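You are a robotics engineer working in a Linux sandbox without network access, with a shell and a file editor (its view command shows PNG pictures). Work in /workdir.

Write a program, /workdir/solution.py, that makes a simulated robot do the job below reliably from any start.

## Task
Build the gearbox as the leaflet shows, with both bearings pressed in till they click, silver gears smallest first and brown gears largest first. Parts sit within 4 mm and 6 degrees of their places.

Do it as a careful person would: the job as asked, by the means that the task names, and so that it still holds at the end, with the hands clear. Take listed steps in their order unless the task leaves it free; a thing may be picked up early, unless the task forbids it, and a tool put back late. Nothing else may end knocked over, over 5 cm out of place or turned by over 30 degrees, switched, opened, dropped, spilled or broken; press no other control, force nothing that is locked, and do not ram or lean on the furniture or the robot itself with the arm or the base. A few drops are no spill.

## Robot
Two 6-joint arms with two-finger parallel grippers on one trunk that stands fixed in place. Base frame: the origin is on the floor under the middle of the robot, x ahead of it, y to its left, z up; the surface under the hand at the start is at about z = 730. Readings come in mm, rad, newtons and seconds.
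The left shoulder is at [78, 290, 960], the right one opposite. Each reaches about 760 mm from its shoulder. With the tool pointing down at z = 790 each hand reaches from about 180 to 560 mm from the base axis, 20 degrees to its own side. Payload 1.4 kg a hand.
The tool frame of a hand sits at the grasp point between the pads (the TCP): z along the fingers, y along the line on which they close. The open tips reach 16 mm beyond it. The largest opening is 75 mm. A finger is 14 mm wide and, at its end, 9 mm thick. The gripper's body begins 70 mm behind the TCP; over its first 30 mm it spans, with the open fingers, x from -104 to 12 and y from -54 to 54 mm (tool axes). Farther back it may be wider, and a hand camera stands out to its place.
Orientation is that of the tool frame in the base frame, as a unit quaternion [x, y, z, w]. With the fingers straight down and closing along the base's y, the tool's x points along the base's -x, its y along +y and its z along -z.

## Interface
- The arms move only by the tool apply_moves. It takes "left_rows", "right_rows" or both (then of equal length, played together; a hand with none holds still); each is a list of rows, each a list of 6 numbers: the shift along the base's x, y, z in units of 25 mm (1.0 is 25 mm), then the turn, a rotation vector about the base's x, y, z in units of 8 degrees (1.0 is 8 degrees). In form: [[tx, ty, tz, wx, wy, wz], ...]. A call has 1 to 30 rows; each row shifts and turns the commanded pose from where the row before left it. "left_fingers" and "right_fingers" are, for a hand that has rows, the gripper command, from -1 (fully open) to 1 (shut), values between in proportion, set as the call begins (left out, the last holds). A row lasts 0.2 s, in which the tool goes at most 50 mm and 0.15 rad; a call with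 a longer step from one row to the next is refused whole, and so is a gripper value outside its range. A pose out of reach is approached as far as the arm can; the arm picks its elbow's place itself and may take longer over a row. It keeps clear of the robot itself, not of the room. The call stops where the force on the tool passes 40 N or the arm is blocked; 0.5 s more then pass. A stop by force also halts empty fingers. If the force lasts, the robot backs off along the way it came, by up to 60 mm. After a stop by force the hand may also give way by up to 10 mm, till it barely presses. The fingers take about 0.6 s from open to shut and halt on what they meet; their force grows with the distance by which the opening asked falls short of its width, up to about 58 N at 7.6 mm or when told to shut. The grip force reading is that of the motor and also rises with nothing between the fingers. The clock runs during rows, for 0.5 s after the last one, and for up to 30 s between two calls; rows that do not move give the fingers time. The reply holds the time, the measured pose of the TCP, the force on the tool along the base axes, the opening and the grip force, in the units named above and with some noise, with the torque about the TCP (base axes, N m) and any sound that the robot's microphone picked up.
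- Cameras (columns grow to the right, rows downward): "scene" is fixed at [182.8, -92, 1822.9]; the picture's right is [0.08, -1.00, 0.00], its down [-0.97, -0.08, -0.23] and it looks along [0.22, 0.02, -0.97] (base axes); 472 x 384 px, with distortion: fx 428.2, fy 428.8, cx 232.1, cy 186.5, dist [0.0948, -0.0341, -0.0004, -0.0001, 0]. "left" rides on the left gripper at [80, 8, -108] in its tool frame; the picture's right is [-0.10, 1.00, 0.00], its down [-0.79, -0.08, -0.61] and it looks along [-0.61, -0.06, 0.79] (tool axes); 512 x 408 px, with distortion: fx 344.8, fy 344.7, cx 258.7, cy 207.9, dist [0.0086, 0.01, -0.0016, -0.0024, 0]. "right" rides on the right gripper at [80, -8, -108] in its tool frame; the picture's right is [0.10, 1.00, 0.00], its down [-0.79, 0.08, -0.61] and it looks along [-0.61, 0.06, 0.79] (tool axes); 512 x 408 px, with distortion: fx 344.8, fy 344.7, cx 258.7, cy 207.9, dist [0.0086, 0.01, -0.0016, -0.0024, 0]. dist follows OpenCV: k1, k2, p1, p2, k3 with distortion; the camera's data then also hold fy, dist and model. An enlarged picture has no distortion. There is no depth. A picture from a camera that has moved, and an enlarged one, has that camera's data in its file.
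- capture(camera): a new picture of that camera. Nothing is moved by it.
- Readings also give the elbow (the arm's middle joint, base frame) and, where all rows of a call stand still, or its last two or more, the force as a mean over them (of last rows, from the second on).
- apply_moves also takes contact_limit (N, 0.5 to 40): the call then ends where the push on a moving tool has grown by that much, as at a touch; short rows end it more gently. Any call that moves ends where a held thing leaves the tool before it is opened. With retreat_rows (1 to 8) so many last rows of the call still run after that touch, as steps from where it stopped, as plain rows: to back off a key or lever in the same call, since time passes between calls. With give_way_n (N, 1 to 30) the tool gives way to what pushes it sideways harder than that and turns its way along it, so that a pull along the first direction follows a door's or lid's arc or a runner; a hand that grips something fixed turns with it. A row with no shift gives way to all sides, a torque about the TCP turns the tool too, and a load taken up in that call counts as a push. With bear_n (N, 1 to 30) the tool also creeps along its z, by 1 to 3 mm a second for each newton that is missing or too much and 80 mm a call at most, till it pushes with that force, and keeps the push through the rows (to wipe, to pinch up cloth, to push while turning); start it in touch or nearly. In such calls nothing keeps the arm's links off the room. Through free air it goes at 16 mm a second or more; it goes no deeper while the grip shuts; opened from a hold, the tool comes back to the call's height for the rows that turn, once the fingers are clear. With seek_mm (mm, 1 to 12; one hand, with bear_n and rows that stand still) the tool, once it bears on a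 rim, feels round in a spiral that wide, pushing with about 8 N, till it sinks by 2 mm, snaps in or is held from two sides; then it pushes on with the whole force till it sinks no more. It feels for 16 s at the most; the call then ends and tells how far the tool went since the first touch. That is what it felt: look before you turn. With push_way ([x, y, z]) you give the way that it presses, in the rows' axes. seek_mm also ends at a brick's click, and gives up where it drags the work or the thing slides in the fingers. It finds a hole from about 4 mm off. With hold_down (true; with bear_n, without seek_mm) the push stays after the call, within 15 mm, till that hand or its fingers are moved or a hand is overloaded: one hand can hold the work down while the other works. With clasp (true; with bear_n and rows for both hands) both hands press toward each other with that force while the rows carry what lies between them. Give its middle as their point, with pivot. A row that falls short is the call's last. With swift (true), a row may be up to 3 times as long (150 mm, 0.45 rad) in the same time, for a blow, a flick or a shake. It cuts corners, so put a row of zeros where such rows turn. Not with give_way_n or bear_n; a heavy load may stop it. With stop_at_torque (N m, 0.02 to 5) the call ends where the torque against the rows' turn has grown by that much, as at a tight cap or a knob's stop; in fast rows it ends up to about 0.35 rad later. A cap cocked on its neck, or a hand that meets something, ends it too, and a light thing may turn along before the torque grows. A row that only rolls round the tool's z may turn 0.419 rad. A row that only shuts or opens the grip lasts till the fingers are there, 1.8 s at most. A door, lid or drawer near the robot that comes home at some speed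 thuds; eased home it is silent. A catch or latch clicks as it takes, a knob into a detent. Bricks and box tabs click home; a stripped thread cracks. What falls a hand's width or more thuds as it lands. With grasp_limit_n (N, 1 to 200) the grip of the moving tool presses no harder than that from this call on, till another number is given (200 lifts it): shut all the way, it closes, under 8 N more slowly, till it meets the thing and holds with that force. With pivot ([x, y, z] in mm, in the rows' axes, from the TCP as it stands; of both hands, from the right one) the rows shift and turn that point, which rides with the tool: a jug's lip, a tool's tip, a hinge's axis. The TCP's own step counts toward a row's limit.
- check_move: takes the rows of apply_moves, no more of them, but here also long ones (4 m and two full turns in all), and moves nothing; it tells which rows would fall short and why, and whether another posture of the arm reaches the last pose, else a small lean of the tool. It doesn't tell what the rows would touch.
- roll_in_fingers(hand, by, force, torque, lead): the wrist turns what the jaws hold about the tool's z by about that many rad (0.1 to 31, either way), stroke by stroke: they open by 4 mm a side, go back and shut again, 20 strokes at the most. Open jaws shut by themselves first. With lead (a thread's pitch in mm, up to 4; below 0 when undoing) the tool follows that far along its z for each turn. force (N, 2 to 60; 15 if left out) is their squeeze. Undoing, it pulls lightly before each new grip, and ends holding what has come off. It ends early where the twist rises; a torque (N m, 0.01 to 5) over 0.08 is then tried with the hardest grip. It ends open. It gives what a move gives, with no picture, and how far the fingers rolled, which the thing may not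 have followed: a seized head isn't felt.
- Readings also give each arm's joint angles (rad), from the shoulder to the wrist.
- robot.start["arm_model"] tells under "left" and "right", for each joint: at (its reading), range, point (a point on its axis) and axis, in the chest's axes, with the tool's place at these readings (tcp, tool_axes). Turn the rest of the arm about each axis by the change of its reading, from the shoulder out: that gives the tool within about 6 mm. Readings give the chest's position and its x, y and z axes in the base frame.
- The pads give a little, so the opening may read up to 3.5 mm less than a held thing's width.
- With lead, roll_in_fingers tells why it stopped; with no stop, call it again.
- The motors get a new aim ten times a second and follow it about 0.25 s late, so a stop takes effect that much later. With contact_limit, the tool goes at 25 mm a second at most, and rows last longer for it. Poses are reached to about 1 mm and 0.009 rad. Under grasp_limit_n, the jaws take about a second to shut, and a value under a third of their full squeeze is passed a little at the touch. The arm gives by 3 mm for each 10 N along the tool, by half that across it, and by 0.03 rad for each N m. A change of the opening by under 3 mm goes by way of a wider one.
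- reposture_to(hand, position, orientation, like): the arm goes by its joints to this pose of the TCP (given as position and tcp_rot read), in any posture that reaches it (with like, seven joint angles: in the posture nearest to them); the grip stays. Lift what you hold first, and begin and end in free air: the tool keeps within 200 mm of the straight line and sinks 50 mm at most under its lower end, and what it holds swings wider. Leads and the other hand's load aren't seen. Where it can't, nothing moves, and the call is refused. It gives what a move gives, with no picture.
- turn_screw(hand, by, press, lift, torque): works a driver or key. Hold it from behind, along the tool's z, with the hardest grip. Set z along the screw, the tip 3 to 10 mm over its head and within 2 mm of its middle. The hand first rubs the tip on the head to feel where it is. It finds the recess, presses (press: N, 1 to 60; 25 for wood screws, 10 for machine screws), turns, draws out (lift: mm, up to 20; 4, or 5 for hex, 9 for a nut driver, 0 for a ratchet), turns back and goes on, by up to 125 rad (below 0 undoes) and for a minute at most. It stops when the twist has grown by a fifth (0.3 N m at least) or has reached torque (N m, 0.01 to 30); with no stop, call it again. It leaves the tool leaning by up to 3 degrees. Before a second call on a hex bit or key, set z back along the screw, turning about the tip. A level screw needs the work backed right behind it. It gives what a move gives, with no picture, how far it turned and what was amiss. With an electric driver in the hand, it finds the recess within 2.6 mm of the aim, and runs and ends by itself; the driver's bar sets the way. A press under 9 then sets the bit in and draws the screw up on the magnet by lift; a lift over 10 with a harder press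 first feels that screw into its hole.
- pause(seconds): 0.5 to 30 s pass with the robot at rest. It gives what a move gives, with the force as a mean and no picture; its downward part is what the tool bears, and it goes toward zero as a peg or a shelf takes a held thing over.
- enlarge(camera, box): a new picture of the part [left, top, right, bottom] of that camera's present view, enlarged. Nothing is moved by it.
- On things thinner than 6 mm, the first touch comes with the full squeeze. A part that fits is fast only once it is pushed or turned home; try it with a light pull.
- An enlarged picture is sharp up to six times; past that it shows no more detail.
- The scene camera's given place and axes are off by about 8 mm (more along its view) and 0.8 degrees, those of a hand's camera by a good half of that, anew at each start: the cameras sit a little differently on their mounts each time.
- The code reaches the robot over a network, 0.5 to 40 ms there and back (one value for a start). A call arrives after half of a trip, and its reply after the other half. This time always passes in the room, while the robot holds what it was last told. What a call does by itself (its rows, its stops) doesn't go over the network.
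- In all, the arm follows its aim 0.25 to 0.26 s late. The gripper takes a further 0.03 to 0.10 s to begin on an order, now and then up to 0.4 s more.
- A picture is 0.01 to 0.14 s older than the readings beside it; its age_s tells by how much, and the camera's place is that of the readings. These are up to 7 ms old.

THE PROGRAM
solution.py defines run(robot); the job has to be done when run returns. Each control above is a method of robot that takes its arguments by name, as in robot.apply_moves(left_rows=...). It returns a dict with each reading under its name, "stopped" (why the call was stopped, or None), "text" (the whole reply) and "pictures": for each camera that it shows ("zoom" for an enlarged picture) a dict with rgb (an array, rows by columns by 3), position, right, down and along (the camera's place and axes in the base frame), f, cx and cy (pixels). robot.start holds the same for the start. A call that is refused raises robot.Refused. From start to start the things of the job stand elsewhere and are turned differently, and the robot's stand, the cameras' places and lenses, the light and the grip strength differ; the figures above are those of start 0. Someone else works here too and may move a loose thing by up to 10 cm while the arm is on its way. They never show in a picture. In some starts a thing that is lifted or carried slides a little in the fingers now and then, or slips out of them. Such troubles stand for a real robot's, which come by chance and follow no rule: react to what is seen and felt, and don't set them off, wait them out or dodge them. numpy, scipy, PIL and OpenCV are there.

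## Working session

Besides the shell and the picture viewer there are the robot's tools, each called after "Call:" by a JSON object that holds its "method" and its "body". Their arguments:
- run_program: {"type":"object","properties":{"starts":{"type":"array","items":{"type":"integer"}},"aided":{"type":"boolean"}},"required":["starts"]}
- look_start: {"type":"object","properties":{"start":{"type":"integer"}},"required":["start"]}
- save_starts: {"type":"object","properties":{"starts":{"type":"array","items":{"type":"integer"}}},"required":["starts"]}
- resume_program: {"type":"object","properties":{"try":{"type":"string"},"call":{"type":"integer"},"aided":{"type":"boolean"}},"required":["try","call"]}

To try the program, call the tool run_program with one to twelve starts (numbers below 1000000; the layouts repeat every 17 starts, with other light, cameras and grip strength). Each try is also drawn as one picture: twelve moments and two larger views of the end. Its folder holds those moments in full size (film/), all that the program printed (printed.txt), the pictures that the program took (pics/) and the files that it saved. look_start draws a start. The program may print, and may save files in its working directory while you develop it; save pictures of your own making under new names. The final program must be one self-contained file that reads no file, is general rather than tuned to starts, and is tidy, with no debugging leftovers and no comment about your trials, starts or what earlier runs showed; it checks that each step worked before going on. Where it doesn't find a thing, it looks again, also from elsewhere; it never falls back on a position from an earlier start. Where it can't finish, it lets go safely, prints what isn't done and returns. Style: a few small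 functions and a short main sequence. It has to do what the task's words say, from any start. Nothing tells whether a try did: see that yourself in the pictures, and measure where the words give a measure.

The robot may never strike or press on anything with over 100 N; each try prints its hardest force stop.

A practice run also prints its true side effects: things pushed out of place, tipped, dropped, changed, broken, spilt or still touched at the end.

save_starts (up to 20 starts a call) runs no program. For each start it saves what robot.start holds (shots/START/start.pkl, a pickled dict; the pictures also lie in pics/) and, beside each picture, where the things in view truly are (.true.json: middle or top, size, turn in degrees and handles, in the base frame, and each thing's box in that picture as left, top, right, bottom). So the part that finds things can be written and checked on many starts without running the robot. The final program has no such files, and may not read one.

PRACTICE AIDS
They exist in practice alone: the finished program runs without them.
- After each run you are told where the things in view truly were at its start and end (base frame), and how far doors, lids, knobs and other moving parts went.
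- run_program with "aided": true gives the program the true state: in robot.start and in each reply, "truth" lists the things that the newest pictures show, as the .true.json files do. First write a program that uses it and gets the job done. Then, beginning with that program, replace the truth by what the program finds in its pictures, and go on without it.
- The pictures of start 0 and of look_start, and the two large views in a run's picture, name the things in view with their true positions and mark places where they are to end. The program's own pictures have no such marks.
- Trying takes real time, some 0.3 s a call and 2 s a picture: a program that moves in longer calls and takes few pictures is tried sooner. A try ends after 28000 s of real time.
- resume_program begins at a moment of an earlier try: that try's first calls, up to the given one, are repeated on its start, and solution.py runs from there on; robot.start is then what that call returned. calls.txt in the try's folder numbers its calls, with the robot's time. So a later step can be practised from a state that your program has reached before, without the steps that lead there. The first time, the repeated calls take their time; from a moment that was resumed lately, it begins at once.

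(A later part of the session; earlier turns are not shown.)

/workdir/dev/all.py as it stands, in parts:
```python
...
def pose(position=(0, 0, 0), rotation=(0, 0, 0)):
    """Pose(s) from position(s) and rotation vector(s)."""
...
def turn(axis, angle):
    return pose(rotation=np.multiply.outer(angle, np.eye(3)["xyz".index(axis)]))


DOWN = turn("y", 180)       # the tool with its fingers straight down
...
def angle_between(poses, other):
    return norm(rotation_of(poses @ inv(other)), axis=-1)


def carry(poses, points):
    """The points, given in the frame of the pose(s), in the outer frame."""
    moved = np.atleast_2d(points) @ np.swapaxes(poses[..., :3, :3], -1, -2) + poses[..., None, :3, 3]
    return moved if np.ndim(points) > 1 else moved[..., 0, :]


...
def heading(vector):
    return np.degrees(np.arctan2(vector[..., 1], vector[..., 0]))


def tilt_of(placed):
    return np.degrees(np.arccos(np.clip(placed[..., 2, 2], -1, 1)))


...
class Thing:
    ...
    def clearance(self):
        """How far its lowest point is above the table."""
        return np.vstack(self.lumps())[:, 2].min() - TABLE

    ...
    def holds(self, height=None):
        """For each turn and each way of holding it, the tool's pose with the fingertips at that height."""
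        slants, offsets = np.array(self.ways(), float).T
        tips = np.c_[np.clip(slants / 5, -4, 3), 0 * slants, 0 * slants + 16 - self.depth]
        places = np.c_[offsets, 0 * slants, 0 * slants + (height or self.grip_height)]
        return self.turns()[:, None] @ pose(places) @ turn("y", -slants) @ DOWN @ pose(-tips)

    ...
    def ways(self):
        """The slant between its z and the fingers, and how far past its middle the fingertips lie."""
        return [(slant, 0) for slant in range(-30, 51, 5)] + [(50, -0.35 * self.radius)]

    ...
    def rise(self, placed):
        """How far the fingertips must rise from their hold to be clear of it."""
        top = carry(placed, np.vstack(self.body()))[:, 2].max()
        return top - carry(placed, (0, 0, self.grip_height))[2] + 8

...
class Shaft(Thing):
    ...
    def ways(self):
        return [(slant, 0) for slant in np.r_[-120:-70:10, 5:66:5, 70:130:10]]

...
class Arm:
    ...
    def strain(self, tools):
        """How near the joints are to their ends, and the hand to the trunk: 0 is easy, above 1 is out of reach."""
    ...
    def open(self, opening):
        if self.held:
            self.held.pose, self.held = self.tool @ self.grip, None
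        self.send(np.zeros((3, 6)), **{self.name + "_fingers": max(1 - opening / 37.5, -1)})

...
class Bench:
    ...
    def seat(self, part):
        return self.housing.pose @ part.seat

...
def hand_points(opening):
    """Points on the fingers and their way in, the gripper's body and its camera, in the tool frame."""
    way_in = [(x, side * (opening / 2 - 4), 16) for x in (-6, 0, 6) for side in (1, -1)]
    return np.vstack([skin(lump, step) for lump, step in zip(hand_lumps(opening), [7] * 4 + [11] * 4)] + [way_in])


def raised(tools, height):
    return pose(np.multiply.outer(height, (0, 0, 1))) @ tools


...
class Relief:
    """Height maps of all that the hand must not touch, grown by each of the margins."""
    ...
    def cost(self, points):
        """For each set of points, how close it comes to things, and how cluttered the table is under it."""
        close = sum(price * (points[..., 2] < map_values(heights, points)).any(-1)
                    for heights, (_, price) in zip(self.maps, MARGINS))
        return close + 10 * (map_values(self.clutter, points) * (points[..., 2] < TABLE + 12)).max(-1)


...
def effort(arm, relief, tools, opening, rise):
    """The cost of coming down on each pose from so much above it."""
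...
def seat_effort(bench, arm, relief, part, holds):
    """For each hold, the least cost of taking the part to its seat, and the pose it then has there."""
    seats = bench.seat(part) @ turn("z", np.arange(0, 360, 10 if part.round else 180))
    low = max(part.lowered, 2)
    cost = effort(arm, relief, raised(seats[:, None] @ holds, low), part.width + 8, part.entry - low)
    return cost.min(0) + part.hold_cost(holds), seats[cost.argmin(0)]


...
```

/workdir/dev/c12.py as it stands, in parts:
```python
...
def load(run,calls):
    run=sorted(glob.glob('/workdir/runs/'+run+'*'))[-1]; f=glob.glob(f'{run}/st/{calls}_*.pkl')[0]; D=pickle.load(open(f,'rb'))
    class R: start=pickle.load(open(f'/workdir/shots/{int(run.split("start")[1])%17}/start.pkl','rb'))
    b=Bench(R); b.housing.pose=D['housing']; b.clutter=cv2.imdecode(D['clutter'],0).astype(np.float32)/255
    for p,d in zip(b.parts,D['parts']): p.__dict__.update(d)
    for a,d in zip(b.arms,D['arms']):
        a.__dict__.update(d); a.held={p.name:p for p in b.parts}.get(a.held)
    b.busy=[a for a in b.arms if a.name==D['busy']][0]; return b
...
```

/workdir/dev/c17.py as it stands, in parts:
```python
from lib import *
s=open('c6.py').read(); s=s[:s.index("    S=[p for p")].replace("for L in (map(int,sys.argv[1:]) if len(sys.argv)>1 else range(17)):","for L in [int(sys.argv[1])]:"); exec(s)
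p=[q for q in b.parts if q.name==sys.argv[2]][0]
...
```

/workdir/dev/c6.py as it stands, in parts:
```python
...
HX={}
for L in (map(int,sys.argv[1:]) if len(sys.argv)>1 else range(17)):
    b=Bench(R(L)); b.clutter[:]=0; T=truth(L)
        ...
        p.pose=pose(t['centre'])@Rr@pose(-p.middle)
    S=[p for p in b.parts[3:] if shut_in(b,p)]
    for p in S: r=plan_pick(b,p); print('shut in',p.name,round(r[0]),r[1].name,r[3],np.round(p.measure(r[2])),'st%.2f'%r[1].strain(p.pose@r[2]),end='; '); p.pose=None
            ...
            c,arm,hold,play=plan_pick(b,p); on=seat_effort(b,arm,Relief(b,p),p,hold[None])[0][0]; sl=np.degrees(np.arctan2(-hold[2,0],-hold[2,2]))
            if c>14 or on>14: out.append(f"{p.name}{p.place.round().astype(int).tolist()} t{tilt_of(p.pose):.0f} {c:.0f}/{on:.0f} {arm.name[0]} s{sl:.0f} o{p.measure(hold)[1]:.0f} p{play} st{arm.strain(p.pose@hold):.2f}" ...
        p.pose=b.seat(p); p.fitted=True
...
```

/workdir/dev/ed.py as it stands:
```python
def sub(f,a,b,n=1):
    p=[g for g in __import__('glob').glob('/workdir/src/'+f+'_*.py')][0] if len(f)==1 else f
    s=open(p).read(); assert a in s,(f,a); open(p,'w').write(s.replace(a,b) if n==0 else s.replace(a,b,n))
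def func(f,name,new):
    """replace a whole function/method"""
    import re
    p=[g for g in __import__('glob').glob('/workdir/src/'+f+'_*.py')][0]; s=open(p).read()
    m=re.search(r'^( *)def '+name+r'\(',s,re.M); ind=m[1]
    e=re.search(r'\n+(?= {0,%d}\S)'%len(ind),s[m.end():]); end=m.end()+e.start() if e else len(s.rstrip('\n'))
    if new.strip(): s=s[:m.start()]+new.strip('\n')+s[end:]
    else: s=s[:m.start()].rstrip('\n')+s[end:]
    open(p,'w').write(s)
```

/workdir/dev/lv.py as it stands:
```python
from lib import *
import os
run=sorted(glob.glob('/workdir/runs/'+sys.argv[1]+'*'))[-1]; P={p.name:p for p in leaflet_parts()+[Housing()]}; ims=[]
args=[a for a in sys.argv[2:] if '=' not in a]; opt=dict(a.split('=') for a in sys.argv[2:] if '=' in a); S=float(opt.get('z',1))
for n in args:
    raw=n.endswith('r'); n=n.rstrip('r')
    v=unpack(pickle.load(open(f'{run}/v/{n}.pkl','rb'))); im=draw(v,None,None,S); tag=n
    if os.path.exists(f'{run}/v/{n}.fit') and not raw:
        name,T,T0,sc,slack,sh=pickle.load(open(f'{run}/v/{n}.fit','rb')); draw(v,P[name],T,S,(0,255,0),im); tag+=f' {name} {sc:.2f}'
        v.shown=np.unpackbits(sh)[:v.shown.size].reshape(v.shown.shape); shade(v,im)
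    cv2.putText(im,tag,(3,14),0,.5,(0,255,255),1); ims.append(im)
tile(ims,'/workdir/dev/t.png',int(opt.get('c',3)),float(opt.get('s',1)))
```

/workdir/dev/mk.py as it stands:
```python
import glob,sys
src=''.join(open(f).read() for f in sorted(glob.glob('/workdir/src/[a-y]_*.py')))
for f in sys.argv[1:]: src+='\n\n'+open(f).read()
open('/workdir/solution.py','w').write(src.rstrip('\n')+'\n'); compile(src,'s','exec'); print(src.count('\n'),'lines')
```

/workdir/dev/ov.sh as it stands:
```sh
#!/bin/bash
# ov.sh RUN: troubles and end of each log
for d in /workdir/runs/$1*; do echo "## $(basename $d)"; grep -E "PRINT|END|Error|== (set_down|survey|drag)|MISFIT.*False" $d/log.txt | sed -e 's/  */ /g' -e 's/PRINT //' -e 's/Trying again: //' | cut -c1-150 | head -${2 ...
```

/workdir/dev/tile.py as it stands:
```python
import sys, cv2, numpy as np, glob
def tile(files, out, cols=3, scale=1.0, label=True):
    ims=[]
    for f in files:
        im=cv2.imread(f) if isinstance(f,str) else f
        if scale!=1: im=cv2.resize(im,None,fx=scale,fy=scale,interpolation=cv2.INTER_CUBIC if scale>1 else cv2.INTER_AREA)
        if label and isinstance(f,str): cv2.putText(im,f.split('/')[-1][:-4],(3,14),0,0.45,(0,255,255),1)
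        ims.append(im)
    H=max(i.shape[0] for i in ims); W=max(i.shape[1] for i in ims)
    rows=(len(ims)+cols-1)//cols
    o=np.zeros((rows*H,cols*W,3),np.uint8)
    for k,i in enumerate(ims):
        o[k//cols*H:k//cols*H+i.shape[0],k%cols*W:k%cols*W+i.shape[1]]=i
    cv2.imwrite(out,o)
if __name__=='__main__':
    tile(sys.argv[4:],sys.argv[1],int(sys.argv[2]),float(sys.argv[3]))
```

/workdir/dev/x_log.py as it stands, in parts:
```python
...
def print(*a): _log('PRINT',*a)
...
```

```bash
cd /workdir/dev; cat > c18.py <<'E'
from lib import *
s=open('c6.py').read(); s=s[:s.index("    S=[p for p")].replace("for L in (map(int,sys.argv[1:]) if len(sys.argv)>1 else range(17)):","for L in [int(sys.argv[1])]:"); exec(s)
p=[q for q in b.parts if q.name==sys.argv[2]][0]
for q in b.parts[:b.parts.index(p)]: q.pose=b.seat(q)
p.pose=raised(p.pose,max(-p.clearance(),0)); rel=Relief(b,p); holds=p.holds(); tools=p.pose@holds
rc=rel.cost(carry(tools,hand_points(p.width+7)))
print([w[0] for w in p.ways()])
for i in range(len(tools)):
    st=np.min([np.maximum(a.strain(tools[i]),a.strain(raised(tools[i],p.rise(p.pose)))) for a in b.arms],0)
    print('%4.0f'%heading(-tools[i,6,:3,0]),' '.join('%3.1f%s'%(min(s,9),'#' if r>100 else '+' if r>15 else ' ') for s,r in zip(st,rc[i])))
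E
python3 c18.py 16 "large bearing"; python3 -c "
import pickle; s=pickle.load(open('/workdir/shots/16/start.pkl','rb')); print([j['range'] for j in s['arm_model']['left']['joints']] if 'joints' in s['arm_model']['left'] else s['arm_model']['left'])"
```

```text
[-30, -25, -20, -15, -10, -5, 0, 5, 10, 15, 20, 25, 30, 35, 40, 45, 50, 50]
  -0 0.7# 1.1# 1.5# 1.8  2.1  2.4  2.7  2.9  3.2  3.3  3.6  4.0  4.4  4.6  4.7  4.7# 4.7# 5.0#
  10 0.6# 1.0# 1.4# 1.8  2.1  2.4  2.6  2.9  3.1  3.3  3.6  4.0  4.4  4.5  4.6  4.7# 4.7# 4.9#
  21 0.6# 1.0# 1.4# 1.7# 2.0  2.3  2.5  2.8  3.0  3.1  3.5  4.0  4.2  4.3  4.4  4.4# 4.4# 4.6#
  31 0.6# 1.0# 1.3# 1.6# 1.9+ 2.1  2.3  2.5  2.7  3.1  3.5  3.7  3.8  3.9  4.0  4.0# 4.0# 4.2#
  41 0.6# 0.9# 1.2+ 1.4+ 1.7  1.9  2.1  2.3  2.6  2.9  3.1  3.2  3.4  3.4  3.5  3.5# 3.7# 3.8#
  51 0.5# 0.8# 1.0# 1.2# 1.4  1.6  1.9  2.2  2.3  2.5  2.6  2.7  2.8  2.9  2.9  3.2# 3.6# 3.6#
  61 0.8# 1.0# 1.1# 1.3# 1.4# 1.6  1.7  1.9  2.0  2.1  2.2  2.4  2.4  2.6  2.8  3.1  3.5# 3.5#
  71 1.1# 1.3# 1.4# 1.5# 1.6# 1.7  1.8  1.9  2.0  2.1  2.1  2.2  2.2  2.5  2.7  3.0  3.2# 3.3#
  80 1.4# 1.5# 1.6# 1.7+ 1.7# 1.8  1.8  1.9  1.9  1.9  2.0  2.1  2.1  2.3  2.5  2.6  2.6  2.7#
  90 1.9# 2.0# 2.0# 2.1# 2.0# 1.9  1.9  2.0  2.0  2.0  2.0  2.0  2.0  2.0  2.0  2.1  2.0  2.0+
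 100 2.6# 2.6# 2.6# 2.5# 2.4# 2.3  2.3  2.4  2.4  2.4  2.2  2.2  2.1  2.1  2.1  2.0  1.9# 1.9#
 109 3.3# 3.2# 3.1# 2.9# 2.9# 2.8  2.8  2.8  2.7  2.5  2.5  2.4  2.3  2.2  2.1  2.0  1.9+ 1.8+
 119 3.9# 3.6# 3.4# 3.4# 3.3# 3.3  3.2  3.1  2.9  2.8  2.7  2.6  2.4  2.3  2.1  2.0+ 1.8# 1.7#
 129 4.2# 3.8# 3.8+ 3.8# 3.7# 3.6  3.5  3.2  3.1  3.0  2.9  2.7  2.5  2.3+ 2.1+ 1.8+ 1.6# 1.5#
 139 4.3# 4.2+ 4.1+ 4.1+ 4.0+ 3.9+ 3.5  3.4  3.3  3.1+ 2.9+ 2.7# 2.5# 2.2# 2.0# 1.7# 1.4# 1.2+
 149 4.4# 4.4  4.3  4.2  4.1  3.9  3.6  3.5+ 3.3# 3.1+ 2.9+ 2.7+ 2.4+ 2.1+ 1.8+ 1.5# 1.2# 1.0#
 159 4.6# 4.4  4.4  4.3  4.1  3.9  3.5+ 3.4  3.2  3.1  2.8  2.5  2.2  1.9  1.6  1.2  1.3  1.4#
 170 4.8# 4.6  4.3  4.2  4.0  3.9  3.5  3.3  3.1  2.9  2.6  2.3  2.0  1.7  1.3  1.5  1.6# 1.7#
 180 4.8# 4.6  4.4  4.2  3.9  3.7  3.4  3.1  2.8  2.6  2.3  2.1  1.7  1.4  1.5  1.6  1.7# 1.7#
-170 4.8# 4.6  4.3  4.2  4.0  3.9  3.5  3.3  3.1  2.9  2.6  2.3  2.0  1.7  1.3  1.3  1.4  1.4 
-159 4.6# 4.4  4.4  4.3  4.1  3.9  3.5  3.4  3.2  3.1  2.8  2.5  2.2  1.9  1.6  1.2  1.0  1.1 
-149 4.4# 4.4  4.3  4.2  4.1  3.9  3.6  3.5  3.3  3.1  2.9  2.7  2.4  2.1  1.8  1.5  1.2  1.0#
-139 4.3# 4.2  4.1  4.1  4.0  3.9  3.5  3.4  3.3  3.1  2.9  2.7  2.5  2.2  2.0  1.7  1.4+ 1.2+
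-129 4.2# 3.8  3.8  3.8  3.7  3.6  3.5  3.2  3.1  3.0  2.9  2.7  2.5  2.3  2.1  1.8+ 1.6+ 1.5#
-119 3.9# 3.6  3.4  3.4  3.3  3.3  3.2  3.1  2.9  2.8  2.7  2.6  2.4  2.3  2.1  2.0  1.8# 1.7#
-109 3.3# 3.2  3.1  2.9  2.9  2.8  2.8  2.8  2.7  2.5  2.5  2.4  2.3  2.2  2.1  2.0  1.9  1.8#
-100 2.6# 2.6  2.6  2.5  2.4  2.3  2.3  2.4  2.4  2.4  2.2  2.2  2.1  2.1  2.1  2.0  1.9  1.9+
 -90 1.9# 2.0# 2.0+ 2.1  2.0  1.9  1.9  2.0  2.0  2.0  2.0  2.0  2.0  2.0  2.0  2.1  2.0  2.0+
 -80 1.4# 1.5# 1.6# 1.7+ 1.7  1.8  1.8  1.9  1.9  1.9  2.0  2.1  2.1  2.3  2.5  2.6  2.6  2.7#
 -71 1.1# 1.3# 1.4# 1.5+ 1.6  1.7  1.8  1.9  2.0  2.1  2.1  2.2  2.2  2.5  2.7  3.0  3.2# 3.3#
 -61 0.8# 1.0# 1.1# 1.3+ 1.4  1.6  1.7  1.9  2.0  2.1  2.2+ 2.4+ 2.4+ 2.6+ 2.8+ 3.1+ 3.5# 3.5#
 -51 0.5# 0.8# 1.0# 1.2+ 1.4  1.6  1.9  2.2  2.3# 2.5# 2.6# 2.7# 2.8# 2.9# 2.9# 3.2# 3.6# 3.6#
 -41 0.6# 0.9# 1.2+ 1.4+ 1.7  1.9  2.1  2.3+ 2.6+ 2.9+ 3.1+ 3.2+ 3.4+ 3.4+ 3.5+ 3.5# 3.7# 3.8#
 -31 0.6# 1.0# 1.3# 1.6# 1.9# 2.1+ 2.3  2.5  2.7  3.1  3.5  3.7  3.8  3.9  4.0  4.0# 4.0# 4.2#
 -21 0.6# 1.0# 1.4# 1.7# 2.0  2.3  2.5+ 2.8  3.0  3.1  3.5  4.0  4.2  4.3  4.4  4.4# 4.4# 4.6#
 -10 0.6# 1.0# 1.4# 1.8  2.1  2.4  2.6  2.9  3.1  3.3  3.6  4.0  4.4  4.5  4.6  4.7# 4.7# 4.9#Traceback (most recent call last):
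  File "<string>", line 2, in <module>
    import pickle; s=pickle.load(open('/workdir/shots/16/start.pkl','rb')); print([j['range'] for j in s['arm_model']['left']['joints']] if 'joints' in s['arm_model']['left'] else s['arm_model']['left'])
                                                                                                                                                        ~^^^^^^^^^^^^^
KeyError: 'arm_model'
```

```bash
cd /workdir/dev; cat > /tmp/e.py <<'E'
import sys; sys.path.insert(0,'/workdir/dev')
from ed import *
func('b','holds','''
    def holds(self, height=None, skew=0):
        """For each turn and each way of holding it, the tool's pose with the fingertips at that height."""
        slants, offsets = np.array(self.ways(), float).T
        tips = np.c_[np.clip(slants / 5, -4, 3), 0 * slants, 0 * slants + 16 - self.depth]
        places = np.c_[offsets, 0 * slants, 0 * slants + (height or self.grip_height)]
        turns = turn("z", np.arange(0, 360, 10) if self.round else np.array([90, 270]))
        return turns[:, None] @ pose(places) @ turn("x", skew) @ turn("y", -slants) @ DOWN @ pose(-tips)
''')
func('b','turns','')
func('b','turns','')
func('f','plan_pick','''
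def plan_pick(bench, part, later=False):
    """The best way to take the part: its cost, the arm, the hold (the tool's pose in the part's frame) and the
    fingers' play. A hold in which it can't well go to its seat costs the detour of setting it down and taking it anew."""
    relief, plans = Relief(bench, part, later), []
    onward = [seat_effort(bench, arm, relief, part, part.holds()[0])[0].clip(0, part.detour) for arm in bench.arms]
    for play, skew, price in ((14, 0, 0), (7, 0, 6), (12, 8, 10), (12, -8, 10)):
        if any(plan[0] < price for plan in plans):
            break
        holds = part.holds(skew=skew)
        tools = raised(part.pose, max(-part.clearance(), 0)) @ holds
        price += tilt_of(tools @ DOWN) / 30
        for tool in part.tried:
            price += 10 * np.exp(-(angle_between(tools, tool) / 25) ** 2 - (norm(part.place - tool[:3, 3]) / 60) ** 2)
        for arm, rest in zip(bench.arms, onward):
            cost = effort(arm, relief, tools, part.width + play, part.rise(part.pose))
            cost += price + rest + angle_between(tools, arm.tool) / 60
            plans.append((cost.min(), arm, holds.reshape(-1, 4, 4)[cost.argmin()], play))
    return min(plans, key=lambda plan: plan[0])
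''')
E
python3 /tmp/e.py; grep -n "turns" ../src/*.py; sed -i 's/ p{play} st/ p{play} k{np.degrees(hold[2,1]):.0f} st/' c6.py; time python3 c6.py
```

```text
../src/b_models.py:71:        turns = turn("z", np.arange(0, 360, 10) if self.round else np.array([90, 270]))
../src/b_models.py:72:        return turns[:, None] @ pose(places) @ turn("x", skew) @ turn("y", -slants) @ DOWN @ pose(-tips)
../src/b_models.py:157:        turns = turn("z", np.arange(teeth) * self.period)
../src/b_models.py:158:        self.outline = [np.vstack([carry_edges(turns, tooth), front(carry_edges(turns, ridge))]),
../src/d_arm.py:71:        turns = [np.r_[np.radians(np.cross(axis, tcp - point)), axis] for point, axis in axes]
../src/d_arm.py:72:        return np.vstack([np.c_[np.vstack([np.eye(3), own]), np.zeros((6, 3))]] + turns).T
0 [375.  -5.] small silver gear[271, -85, 736] t0 19/4 l s5 o1 p14 k0 st0.87
1 [ 375. -105.] large silver gear[263, -129, 736] t0 19/2 r s10 o2 p7 k0 st0.33
shut in large silver gear 32 right 14 [40.  2.] st0.83; 2 [325.  95.] 
3 [375.  -5.] 
shut in medium brown gear 47 right 14 [45.  2.] st0.77; 4 [325.  45.] 
5 [325. -55.] large bearing[226, 32, 736] t0 42/133 r s40 o2 p14 k0 st0.97; silver shaft[450, 55, 746] t101 17/2118 r s120 o1 p14 k0 st0.00; bridge[231, -162, 736] t0 29/41 r s-30 o47 p14 k0 st0.91
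6 [375.  -5.] large bearing[454, 24, 743] t22 16/127 l s35 o2 p14 k0 st0.00
7 [425. -55.] 
8 [425. -55.] medium silver gear[724, -264, 736] t0 17/17 r s50 o5 p14 k0 st0.08
9 [375. -55.] large bearing[456, -4, 742] t20 16/123 r s30 o3 p14 k0 st0.00
10 [ 325. -105.] brown shaft[441, -100, 746] t79 16/218 r s-80 o1 p14 k0 st0.00
11 [ 475. -105.] small bearing[548, -31, 742] t0 21/124 r s25 o3 p12 k8 st0.23; large bearing[629, 209, 736] t0 16/124 l s30 o3 p14 k0 st0.00; brown shaft[397, 229, 742] t94 14/216 l s90 o0 p14 k0 st0.00; large brown gear[666, -8, 740] t0 17/16 l s50 o7 p14 k0 st0.34; small brown gear[757, -365, 736] t0 27/17 r s50 o5 p14 k0 st0.86
12 [375.  -5.] small silver gear[631, -44, 736] t0 15/12 r s40 o2 p14 k0 st0.18
13 [425. -55.] medium silver gear[718, -234, 736] t0 17/17 r s50 o5 p14 k0 st0.00
shut in medium brown gear 28 right 14 [40.  2.] st0.95; 14 [325. -55.] silver shaft[430, -49, 747] t86 17/217 r s-80 o1 p14 k0 st0.00; bridge[285, -189, 736] t0 45/30 r s-5 o49 p7 k0 st0.00
15 [375.  -5.] large bearing[615, 134, 743] t22 16/137 l s50 o5 p14 k0 st0.00; small brown gear[280, 52, 736] t0 23/3 r s15 o3 p14 k0 st0.73
16 [ 325. -105.] large bearing[235, -28, 741] t14 64/125 r s-10 o2 p12 k8 st0.97; brown shaft[229, 81, 769] t0 18/5 r s40 o2 p14 k0 st0.79
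real	3m12.800s
user	2m55.808s
sys	0m17.023s
```

```bash
cd /workdir/dev; python3 mk.py x_log.py
```

```text
1537 lines
```

Call:
{"method": "run_program", "body": {"starts": [33,22,19,31]}}

```text
start 33: the program ran to its end; ended at 103 s after 68 calls; force stops 0; side effects: none; picture: runs/028_start33/film.png
truly, at the start (base frame, mm): silver gear shaft middle [398.0, -43.0, 777.0], turned 74.0 degrees; small silver gear middle [289.0, 252.0, 736.0], turned 20.0 degrees; medium silver gear middle [607.0, -402.0, 736.0], turned 71.0 degrees; large silver gear middle [475.0, -140.0, 740.0], turned -79.0 degrees; brown gear shaft middle [229.0, 81.0, 769.0], turned 146.0 degrees; large brown gear middle [493.0, -244.0, 740.0], turned 178.0 degrees; medium brown gear middle [411.0, 238.0, 736.0], turned -134.0 degrees; small brown gear middle [350.0, -353.0, 736.0], turned -124.0 degrees; shaft bridge middle [238.0, -276.0, 736.0], turned 101.0 degrees; small red-sealed bearing middle [478.0, -52.0, 738.0], turned -173.0 degrees; large red-sealed bearing middle [235.0, -28.0, 741.0], turned -145.0 degrees; shaft block middle [325.0, 103.0, 742.0], turned -90.0 degrees; long gear tray middle [495.0, -105.0, 735.0], turned -90.0 degrees; cork clutch disc middle [318.0, -535.0, 744.0], turned -90.0 degrees; cork clutch disc middle [462.0, -535.0, 744.0], turned -62.0 degrees; yellow bump stop middle [290.0, 380.0, 741.0], turned -90.0 degrees
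truly, at the end (base frame, mm): silver gear shaft middle [398.0, -43.0, 777.0], turned 74.0 degrees; small silver gear middle [289.0, 252.0, 736.0], turned 20.0 degrees; medium silver gear middle [607.0, -402.0, 736.0], turned 71.0 degrees; large silver gear middle [475.0, -140.0, 740.0], turned -79.0 degrees; brown gear shaft middle [229.0, 81.0, 769.0], turned 146.0 degrees; large brown gear middle [493.0, -244.0, 740.0], turned 178.0 degrees; medium brown gear middle [411.0, 238.0, 736.0], turned -134.0 degrees; small brown gear middle [350.0, -353.0, 736.0], turned -124.0 degrees; shaft bridge middle [238.0, -276.0, 736.0], turned 101.0 degrees; small red-sealed bearing middle [478.0, -52.0, 738.0], turned -173.0 degrees; large red-sealed bearing middle [235.0, -28.0, 741.0], turned -145.0 degrees; long gear tray middle [495.0, -105.0, 735.0], turned -90.0 degrees; gearbox leaflet middle [758.0, -131.0, 863.0], turned -85.0 degrees; yellow bump stop middle [290.0, 380.0, 741.0], turned -90.0 degrees; spring collar middle [290.0, 610.0, 739.0], turned -90.0 degrees; black spring cap middle [390.0, 360.0, 739.0], turned -90.0 degrees
fitted 0 loose False

start 22: the program ran to its end; ended at 1789 s after 969 calls; force stops 0; side effects: none; picture: runs/028_start22/film.png
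truly, at the start (base frame, mm): silver gear shaft middle [450.0, 56.0, 746.0], turned 74.0 degrees; small silver gear middle [250.0, 279.0, 736.0], turned 58.0 degrees; medium silver gear middle [301.0, -304.0, 736.0], turned 152.0 degrees; large silver gear middle [510.0, -290.0, 740.0], turned 103.0 degrees; brown gear shaft middle [311.0, -167.0, 777.0], turned -44.0 degrees; large brown gear middle [495.0, 92.0, 740.0], turned 114.0 degrees; medium brown gear middle [465.0, 172.0, 740.0], turned 60.0 degrees; small brown gear middle [487.0, -47.0, 740.0], turned 12.0 degrees; shaft bridge middle [231.0, -162.0, 736.0], turned 93.0 degrees; small red-sealed bearing middle [225.0, 203.0, 734.0], turned 145.0 degrees; large red-sealed bearing middle [226.0, 32.0, 736.0], turned -75.0 degrees; yellow bump stop middle [290.0, 430.0, 741.0], turned -90.0 degrees; black spring cap middle [390.0, 410.0, 739.0], turned -90.0 degrees; cork clutch disc middle [318.0, -485.0, 744.0], turned -90.0 degrees; spring collar middle [290.0, 660.0, 739.0], turned -90.0 degrees; red shock spring middle [460.0, 650.0, 787.0], turned -90.0 degrees
truly, at the end (base frame, mm): silver gear shaft middle [326.0, 230.0, 740.0], turned 93.0 degrees; small silver gear middle [250.0, 279.0, 736.0], turned 58.0 degrees; medium silver gear middle [301.0, -304.0, 736.0], turned 152.0 degrees; large silver gear middle [510.0, -290.0, 740.0], turned 103.0 degrees; brown gear shaft middle [311.0, -167.0, 777.0], turned -44.0 degrees; large brown gear middle [495.0, 92.0, 740.0], turned 114.0 degrees; medium brown gear middle [465.0, 172.0, 740.0], turned 60.0 degrees; small brown gear middle [487.0, -47.0, 740.0], turned 12.0 degrees; shaft bridge middle [231.0, -162.0, 736.0], turned 93.0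 degrees; small red-sealed bearing middle [325.0, -33.0, 760.0], turned 133.0 degrees; large red-sealed bearing middle [325.0, -76.0, 758.0], turned -132.0 degrees; yellow bump stop middle [290.0, 430.0, 741.0], turned -90.0 degrees; cork clutch disc middle [318.0, -485.0, 744.0], turned -90.0 degrees; black spring cap middle [390.0, 410.0, 739.0], turned -90.0 degrees; cork clutch disc middle [318.0, -629.0, 744.0], turned -76.0 degrees; spring collar middle [290.0, 660.0, 739.0], turned -90.0 degrees
fitted 2 loose False

start 19: the program ran to its end; ended at 37 s after 28 calls; force stops 0; side effects: none; picture: runs/028_start19/film.png
truly, at the start (base frame, mm): silver gear shaft middle [422.0, 342.0, 769.0], turned 71.0 degrees; small silver gear middle [527.0, 212.0, 740.0], turned 144.0 degrees; medium silver gear middle [381.0, -83.0, 736.0], turned 148.0 degrees; large silver gear middle [227.0, 121.0, 736.0], turned 13.0 degrees; brown gear shaft middle [319.0, 325.0, 777.0], turned -7.0 degrees; large brown gear middle [500.0, 86.0, 740.0], turned 68.0 degrees; medium brown gear middle [484.0, 307.0, 740.0], turned -9.0 degrees; small brown gear middle [574.0, -20.0, 736.0], turned 52.0 degrees; shaft bridge middle [248.0, -149.0, 736.0], turned -90.0 degrees; small red-sealed bearing middle [489.0, 427.0, 734.0], turned -154.0 degrees; large red-sealed bearing middle [411.0, 141.0, 741.0], turned -100.0 degrees; shaft block middle [304.0, 337.0, 742.0], turned -98.0 degrees; long gear tray middle [495.0, 95.0, 735.0], turned -90.0 degrees; black spring cap middle [390.0, 560.0, 739.0], turned -90.0 degrees; cork clutch disc middle [318.0, -335.0, 744.0], turned -90.0 degrees; cork clutch disc middle [462.0, -335.0, 744.0], turned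 -62.0 degrees
truly, at the end (base frame, mm): silver gear shaft middle [422.0, 342.0, 769.0], turned 71.0 degrees; small silver gear middle [527.0, 212.0, 740.0], turned 144.0 degrees; medium silver gear middle [381.0, -83.0, 736.0], turned 148.0 degrees; large silver gear middle [227.0, 121.0, 736.0], turned 13.0 degrees; brown gear shaft middle [319.0, 325.0, 777.0], turned -7.0 degrees; large brown gear middle [500.0, 86.0, 740.0], turned 68.0 degrees; medium brown gear middle [484.0, 307.0, 740.0], turned -9.0 degrees; small brown gear middle [574.0, -20.0, 736.0], turned 52.0 degrees; shaft bridge middle [248.0, -149.0, 736.0], turned -90.0 degrees; small red-sealed bearing middle [489.0, 427.0, 734.0], turned -154.0 degrees; large red-sealed bearing middle [411.0, 141.0, 741.0], turned -100.0 degrees; cork clutch disc middle [318.0, -479.0, 744.0], turned -76.0 degrees; shaft block middle [304.0, 337.0, 742.0], turned -98.0 degrees; cork clutch disc middle [318.0, -335.0, 744.0], turned -90.0 degrees; ribbed drain board middle [390.0, -407.0, 736.0], turned -90.0 degrees; long gear tray middle [495.0, 95.0, 735.0], turned -90.0 degrees
fitted 0 loose False

start 31: the program ran to its end; ended at 1451 s after 769 calls; force stops 0; side effects: none; picture: runs/028_start31/film.png
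truly, at the start (base frame, mm): silver gear shaft middle [430.0, -49.0, 747.0], turned -111.0 degrees; small silver gear middle [451.0, 245.0, 736.0], turned -95.0 degrees; medium silver gear middle [490.0, -226.0, 740.0], turned 37.0 degrees; large silver gear middle [257.0, -256.0, 736.0], turned -40.0 degrees; brown gear shaft middle [577.0, -16.0, 769.0], turned -147.0 degrees; large brown gear middle [499.0, 132.0, 740.0], turned -71.0 degrees; medium brown gear middle [226.0, 48.0, 736.0], turned -160.0 degrees; small brown gear middle [490.0, -65.0, 740.0], turned 154.0 degrees; shaft bridge middle [285.0, -189.0, 736.0], turned 177.0 degrees; small red-sealed bearing middle [413.0, -108.0, 738.0], turned -180.0 degrees; large red-sealed bearing middle [442.0, 307.0, 736.0], turned -88.0 degrees; yellow bump stop middle [290.0, 430.0, 741.0], turned -90.0 degrees; black spring cap middle [390.0, 410.0, 739.0], turned -90.0 degrees; long gear tray middle [509.0, -81.0, 735.0], turned -88.0 degrees; spring collar middle [290.0, 660.0, 739.0], turned -90.0 degrees; red shock spring middle [460.0, 650.0, 787.0], turned -90.0 degrees
truly, at the end (base frame, mm): silver gear shaft middle [376.0, -308.0, 740.0], turned -91.0 degrees; small silver gear middle [451.0, 245.0, 736.0], turned -95.0 degrees; medium silver gear middle [490.0, -226.0, 740.0], turned 37.0 degrees; brown gear shaft middle [577.0, -16.0, 769.0], turned -147.0 degrees; large brown gear middle [499.0, 131.0, 740.0], turned -71.0 degrees; medium brown gear middle [226.0, 48.0, 736.0], turned -160.0 degrees; small brown gear middle [489.0, -65.0, 740.0], turned 154.0 degrees; shaft bridge middle [285.0, -189.0, 736.0], turned 177.0 degrees; small red-sealed bearing middle [325.0, -33.0, 760.0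], turned 174.0 degrees; large red-sealed bearing middle [325.0, -76.0, 758.0], turned -98.0 degrees; yellow bump stop middle [290.0, 430.0, 741.0], turned -90.0 degrees; cork clutch disc middle [318.0, -485.0, 744.0], turned -90.0 degrees; black spring cap middle [390.0, 410.0, 739.0], turned -90.0 degrees; cork clutch disc middle [318.0, -629.0, 744.0], turned -76.0 degrees; ribbed drain board middle [390.0, -557.0, 736.0], turned -90.0 degrees; spring collar middle [290.0, 660.0, 739.0], turned -90.0 degrees
fitted 2 loose False
```

```bash
cd /workdir/dev; ./ov.sh 028 30; tail -n 25 ../runs/028_start19/log.txt | cut -c1-200; tail -n 12 ../runs/028_start33/log.txt | cut -c1-200
```

```text
## 028_start19
 31.8 Stopped, as the left hand's camera did not find the housing and its own fingers. Not built in: small bearing, large bearing, silver shaft, brown
 37.5 END real 21 cpu 3 calls 28 fitted 0 clicks 0 housing [ 308.9 -458. 730. ]
## 028_start22
 59.0 == survey
 344.6 the fingers did not get down round the large bearing.
 400.6 == set_down right calls 227
 469.2 == set_down right calls 255
 518.7 == set_down right calls 281
 686.0 the fingers did not get down round the silver shaft.
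 731.8 == set_down left calls 397
 783.7 == set_down left calls 423
 832.3 == set_down left calls 449
 891.3 the fingers did not get down round the silver shaft.
 934.7 the fingers did not get down round the silver shaft.
 974.6 the fingers did not get down round the silver shaft.
1017.5 the fingers did not get down round the silver shaft.
1063.2 the fingers did not get down round the silver shaft.
1103.9 the fingers did not get down round the silver shaft.
1146.3 the fingers did not get down round the silver shaft.
1187.5 the fingers did not get down round the silver shaft.
1231.0 the fingers did not get down round the silver shaft.
1273.0 the fingers did not get down round the silver shaft.
1313.0 the fingers did not get down round the silver shaft.
1354.5 == set_down left calls 746
1411.0 == set_down left calls 772
1461.5 == set_down left calls 798
1514.8 == set_down left calls 826
1561.5 == set_down left calls 852
1610.8 == set_down left calls 878
1658.7 == set_down left calls 904
1711.9 == set_down left calls 932
1764.6 == set_down left calls 960
1785.0 Stopped, as the silver shaft could not be brought to its place. Not built in: silver shaft, brown shaft, large brown gear, small silver gear, m
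## 028_start31
 63.3 == survey
 178.7 the fingers did not get down round the small bearing.
 321.0 == set_down left calls 202
 489.9 == set_down right calls 292
 543.3 == set_down right calls 320
 591.1 == set_down right calls 346
 640.6 == set_down right calls 374
 698.2 == set_down right calls 400
 752.4 == set_down right calls 426
 807.6 == set_down right calls 452
 862.7 == set_down right calls 480
 911.8 == set_down right calls 506
 963.7 == set_down right calls 532
1012.6 == set_down right calls 558
1074.3 == set_down right calls 586
1141.2 == set_down right calls 613
1211.4 == set_down right calls 644
1270.7 == set_down right calls 674
1322.7 == set_down right calls 702
1371.0 == set_down right calls 728
1424.9 == set_down right calls 760
1446.2 Stopped, as the silver shaft could not be brought to its place. Not built in: silver shaft, brown shaft, large brown gear, small silver gear, m
1451.2 END real 904 cpu 225 calls 769 fitted 2 clicks 2 housing [325.8 -65.8 730. ]
## 028_start33
 98.9 Stopped, as the right hand's camera did not find the housing and its own fingers. Not built in: small bearing, large bearing, silver shaft, brow
 102.7 END real 52 cpu 6 calls 68 fitted 0 clicks 0 housing [ 340.9 -116.6 730. ]
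   5.4   r rows 20 [ -71.7 -417.9   15.9   -0.4    0.2  -45.6]  -> [ 200.9 -440.  1000.4] F [ 1.9 -2.1  0.1] w 75.0 s0.51 
   7.8   l rows 9 [  39.2 -197.8   14.2   -4.6   -8.6  -40.9]  -> [315.2  84.9 997.1] F [-1.9  1.2 -1.1] w 75.1 s0.00 
  12.9   l rows 17 [  28.1 -367.   -85.9  -27.1  -12.   -37.1]  -> [ 273.4 -249.2  901.5] F [-0.2  1.8  1.1] w 75.1 s0.38 
  14.9   l rows 2 [-14.6 -40.7 -32.   -4.5   0.7  -3.9]  -> [ 256.4 -281.1  860. ] F [-1.   1.7  0. ] w 75.1 s0.40 
  14.9   see#3 housing 0.15 c1.0 [ 301.1 -467.4  764.9] d [-7.8 -9.5 14.9] tilt 3.5
  17.4   l rows 3 [-53.3  33.8  53.1   3.8   1.7  10.1]  -> [ 199.3 -249.4  909.1] F [ 2.2 -4.8  0.6] w 75.1 s0.00 
  20.5   l rows 6 [ 80.1  33.3 -13.4  -4.7  -2.1 -18.7]  -> [ 278.8 -211.5  899.4] F [-3.3  4.8 -0.5] w 75.1 s0.00 
  23.6   l rows 6 [-72.8 -41.2  17.4   3.7   1.9  18.8]  -> [ 209.1 -264.3  924.6] F [-2.3  6.4 -2.3] w 75.1 s0.14 
  26.1   l rows 1 [-2.7 11.3 -5.8  2.8  0.7  1.2]  -> [ 205.  -247.5  912.2] F [ 2.4 -6.2  0.7] w 75.1 s0.05 
  29.2   l rows 6 [ 75.1  30.6 -14.3  -6.1  -1.8 -19.7]  -> [ 277.6 -209.4  900.1] F [-3.   3.8 -0.7] w 75.1 s0.00 
  31.8   l rows 3 [-35.5 -27.7  18.2   3.3   2.1   8.8]  -> [ 245.4 -249.3  922.6] F [-2.2  4.1 -1. ] w 75.1 s0.21 
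  31.8 PRINT Stopped, as the left hand's camera did not find the housing and its own fingers. Not built in: small bearing, large bearing, silver shaft, brown shaft, large brown gear, small silver gear
  37.5   l rows 28 [-44.3 686.2  78.1  29.7  24.1 117.6]  -> [255.5 242.9 971.6] F [ 3.5 -0.1  1.4] w 75.1 s0.31 
  37.5 END real 21 cpu 3 calls 28 fitted 0 clicks 0 housing [ 308.9 -458.   730. ]
  79.8   r rows 5 [ 8.4  9.6 -5.3  0.5  0.5 -9.4]  -> [  34.9 -447.2 1089. ] F [-2.5 -0.5  0.2] w 74.9 s7.89 
  83.8   r rows 30 [223.9 277.5 -53.4  10.6  -8.8  14.8]  -> [  38.5 -451.  1087.4] F [-0.6 -0.8  1.2] w 74.9 s7.93 
  84.7   r rows 6 [  6.7  11.9  -7.5   2.2   0.6 -15.2]  -> [  42.7 -451.6 1082.1] F [-2.3 -0.4 -0.1] w 74.9 s7.90 
  88.5   r rows 30 [216.7 280.6 -50.2   9.6  -7.7  16.4]  -> [  44.4 -451.  1079.6] F [-1.  -0.5 -1.2] w 74.9 s7.92 
  89.5   r rows 6 [  6.6  11.6  -7.1   2.1   0.5 -14.6]  -> [  46.  -451.1 1079. ] F [-0.1 -0.1  0.2] w 74.9 s7.90 
  93.5   r rows 30 [241.  282.2 -41.5   4.5  -2.1  22.9]  -> [  49.4 -453.8 1076. ] F [ 2.1  0.1 -0.2] w 74.9 s7.95 
  94.5   r rows 5 [ 7.5  9.5 -4.2  0.3  0.3 -9.6]  -> [  53.5 -451.6 1072.7] F [-2.5 -0.1  0.2] w 74.9 s7.87 
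  97.9   r rows 30 [234.5 287.7 -38.7   3.7  -1.1  20.9]  -> [  58.9 -456.6 1073.2] F [-2.5 -0.2  0.2] w 74.9 s7.89 
  98.9   r rows 4 [ 5.2  6.2 -2.6  0.1  0.2 -6.4]  -> [  58.1 -453.4 1071.4] F [-2.2 -0.1  0.4] w 74.9 s7.82 
  98.9 PRINT Stopped, as the right hand's camera did not find the housing and its own fingers. Not built in: small bearing, large bearing, silver shaft, brown shaft, large brown gear, small silver gea
 102.7   r rows 22 [141.4  12.7 -70.7   3.4  -2.  -62.1]  -> [  64.1 -460.1 1071.4] F [-1.3 -0.1 -0.2] w 74.9 s7.92 
 102.7 END real 52 cpu 6 calls 68 fitted 0 clicks 0 housing [ 340.9 -116.6  730. ]
```

```bash
cd /workdir/dev; head -n 32 ../runs/028_start33/log.txt | cut -c1-170; python3 lv.py 028_start19 1r 2r 3 4r c=2 ; cp t.png t1.png; python3 lv.py 028_start33 1r 2r 3 8r 9r 10 c=3
```

```text
   4.2   r rows 13 [-111.  -199.9   17.    -0.5    0.4  -45.3]  -> [ 201.9 -441.6 1001. ] F [ 1.2 -0.9  2. ] w 74.9 s0.51 
   7.2   l rows 12 [ 43.9  52.5  14.5  -4.3  -9.2 -40.8]  -> [316.8  84.3 997.4] F [ 1.6 -2.7  2.1] w 74.9 s0.00 
  10.6   l rows 6 [ -29.9 -139.5  -66.6   -1.9   -1.1  -11.5]  -> [292.4 -63.4 926.7] F [-1.8  2.6 -1.6] w 74.9 s0.00 
  10.6   see#3 housing 0.76 c1.0 [ 331.5 -119.5  749.3] d [-9.4 -2.9 -0.7] tilt 0.7
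  14.8   l rows 12 [  5.9 -49.8 -51.2   0.7  -0.2  45.9]  -> [ 313.4 -112.9  876.1] F [-1.9  3.6 -1. ] w 74.9 s0.22 
  14.8   see#4 housing 0.75 c1.0 [ 341.6 -118.4  751.2] d [ 0.7 -1.8  1.2] tilt 0.7
  17.4   l rows 4 [-32.2  15.4 -13.2  -4.9 -14.1 -10. ]  -> [277.9 -94.3 860. ] F [ 1.1 -3.8 -1.1] w 74.9 s0.33 
  17.4   see#5 housing 0.74 c1.0 [ 342.4 -119.8  754.1] d [ 1.6 -3.2  4.1] tilt 0.5
  23.9   l rows 19 [ 60.8  58.5   4.8  -9.    1.1 -70.4]  -> [335.3 -41.5 867.6] F [-0.7  0.1 -0.5] w 74.9 s0.00 
  23.9   see#6 housing 0.69 c1.0 [ 334.7 -117.9  751.7] d [-6.1 -1.3  1.7] tilt 0.3
  27.1   l rows 7 [  2.6 -54.3  10.6  25.9  -4.9 -10.1]  -> [344.  -99.6 879.2] F [-2.4  3.9 -0.5] w 74.9 s0.43 
  27.1   see#7 housing 0.77 c1.0 [ 337.8 -114.8  749.4] d [-3.1  1.8 -0.6] tilt 0.1
  34.8   l rows 29 [-145.1  537.8  119.5    5.9    2.7  145.9]  -> [ 197.8  439.3 1002.6] F [1.8 0.8 1.8] w 74.9 s0.56 
  39.2   r rows 19 [ 42.5 254.6  16.7   3.1  -8.8  78.3]  -> [ 240.4 -187.3 1018.1] F [1.2 0.8 1.5] w 74.9 s0.22 
  45.6   r rows 30 [321.2 -66.9 -95.5 -10.2   1.7   2.2]  -> [ 271.8 -133.  1010.5] F [1.6 0.3 2.2] w 74.9 s0.80 
  46.6   r rows 1 [ 0.3  0.1 -0.5 -0.   0.   0.4]  -> [ 271.5 -132.2 1008.9] F [-2.7 -0.7 -1.3] w 74.9 s0.78 
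  51.3   r rows 8 [ 36.1 -12.2 -73.5  -2.6   1.3  28.2]  -> [ 308.4 -152.2  934.6] F [-5.5 -1.3 -0.5] w 74.9 s0.00 
  51.3   see#10 housing 0.22 c1.0 [ 335.5 -117.1  797.3] d [-5.4 -0.5 47.3] tilt 11.7
  55.6   r rows 5 [-62.2 -60.9  70.6   3.1  -5.    9.7]  -> [ 232.6 -201.7  989.6] F [4.1 0.7 1.2] w 74.9 s0.00 
  57.4   r rows 1 [ 16.9 -12.1  16.6  -1.    1.9   0.2]  -> [ 260.  -213.  1012.6] F [-2.2  0.2 -0.1] w 74.9 s0.03 
  60.9   r rows 7 [-11.9  46.1   2.8  -4.    5.8 -20.1]  -> [ 247.2 -170.3 1020.7] F [-4.9 -1.  -2.4] w 74.9 s1.04 
  64.0   r rows 30 [ 309.9  195.5 -105.5    6.8   -7.1   57.9]  -> [ -19.8 -436.8 1113.9] F [-6.3 -0.8 -2.2] w 74.9 s7.86 
  65.8   r rows 14 [ 35.2  77.9 -67.1   3.5   2.6 -47. ]  -> [  10.5 -431.5 1100.6] F [-5.  -1.1 -1.9] w 74.9 s7.76 
  69.8   r rows 30 [ 284.5  253.5 -120.2    7.5   -7.8   38.6]  -> [  14.9 -439.5 1099.9] F [-4.6 -0.6 -0.6] w 74.9 s7.83 
  70.7   r rows 10 [ 25.8  42.6 -42.    2.4   1.6 -30.1]  -> [  24.6 -438.9 1093.4] F [-3.7 -1.  -1.4] w 74.9 s7.84 
  70.7   see#13 housing 0.12 c1.0 [ 333.3 -102.2  758.5] d [-7.6 14.4  8.5] tilt 1.4
  74.7   r rows 30 [266.  260.8 -52.8   6.9  -5.7  32.1]  -> [  26.  -442.2 1090.9] F [-2.6 -0.4 -1. ] w 74.9 s7.83 
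  75.4   r rows 6 [ 11.1  13.6  -7.4   0.9   0.6 -12.7]  -> [  30.9 -442.9 1090.3] F [-4.2 -1.3 -0.4] w 74.9 s7.83 
  79.1   r rows 30 [261.9 267.6 -52.5   6.9  -4.4  28.6]  -> [  32.2 -447.1 1090.1] F [-3.5 -0.1 -0.4] w 74.9 s7.90 
  79.8   r rows 5 [ 8.4  9.6 -5.3  0.5  0.5 -9.4]  -> [  34.9 -447.2 1089. ] F [-2.5 -0.5  0.2] w 74.9 s7.89 
  83.8   r rows 30 [223.9 277.5 -53.4  10.6  -8.8  14.8]  -> [  38.5 -451.  1087.4] F [-0.6 -0.8  1.2] w 74.9 s7.93 
  84.7   r rows 6 [  6.7  11.9  -7.5   2.2   0.6 -15.2]  -> [  42.7 -451.6 1082.1] F [-2.3 -0.4 -0.1] w 74.9 s7.90 
```

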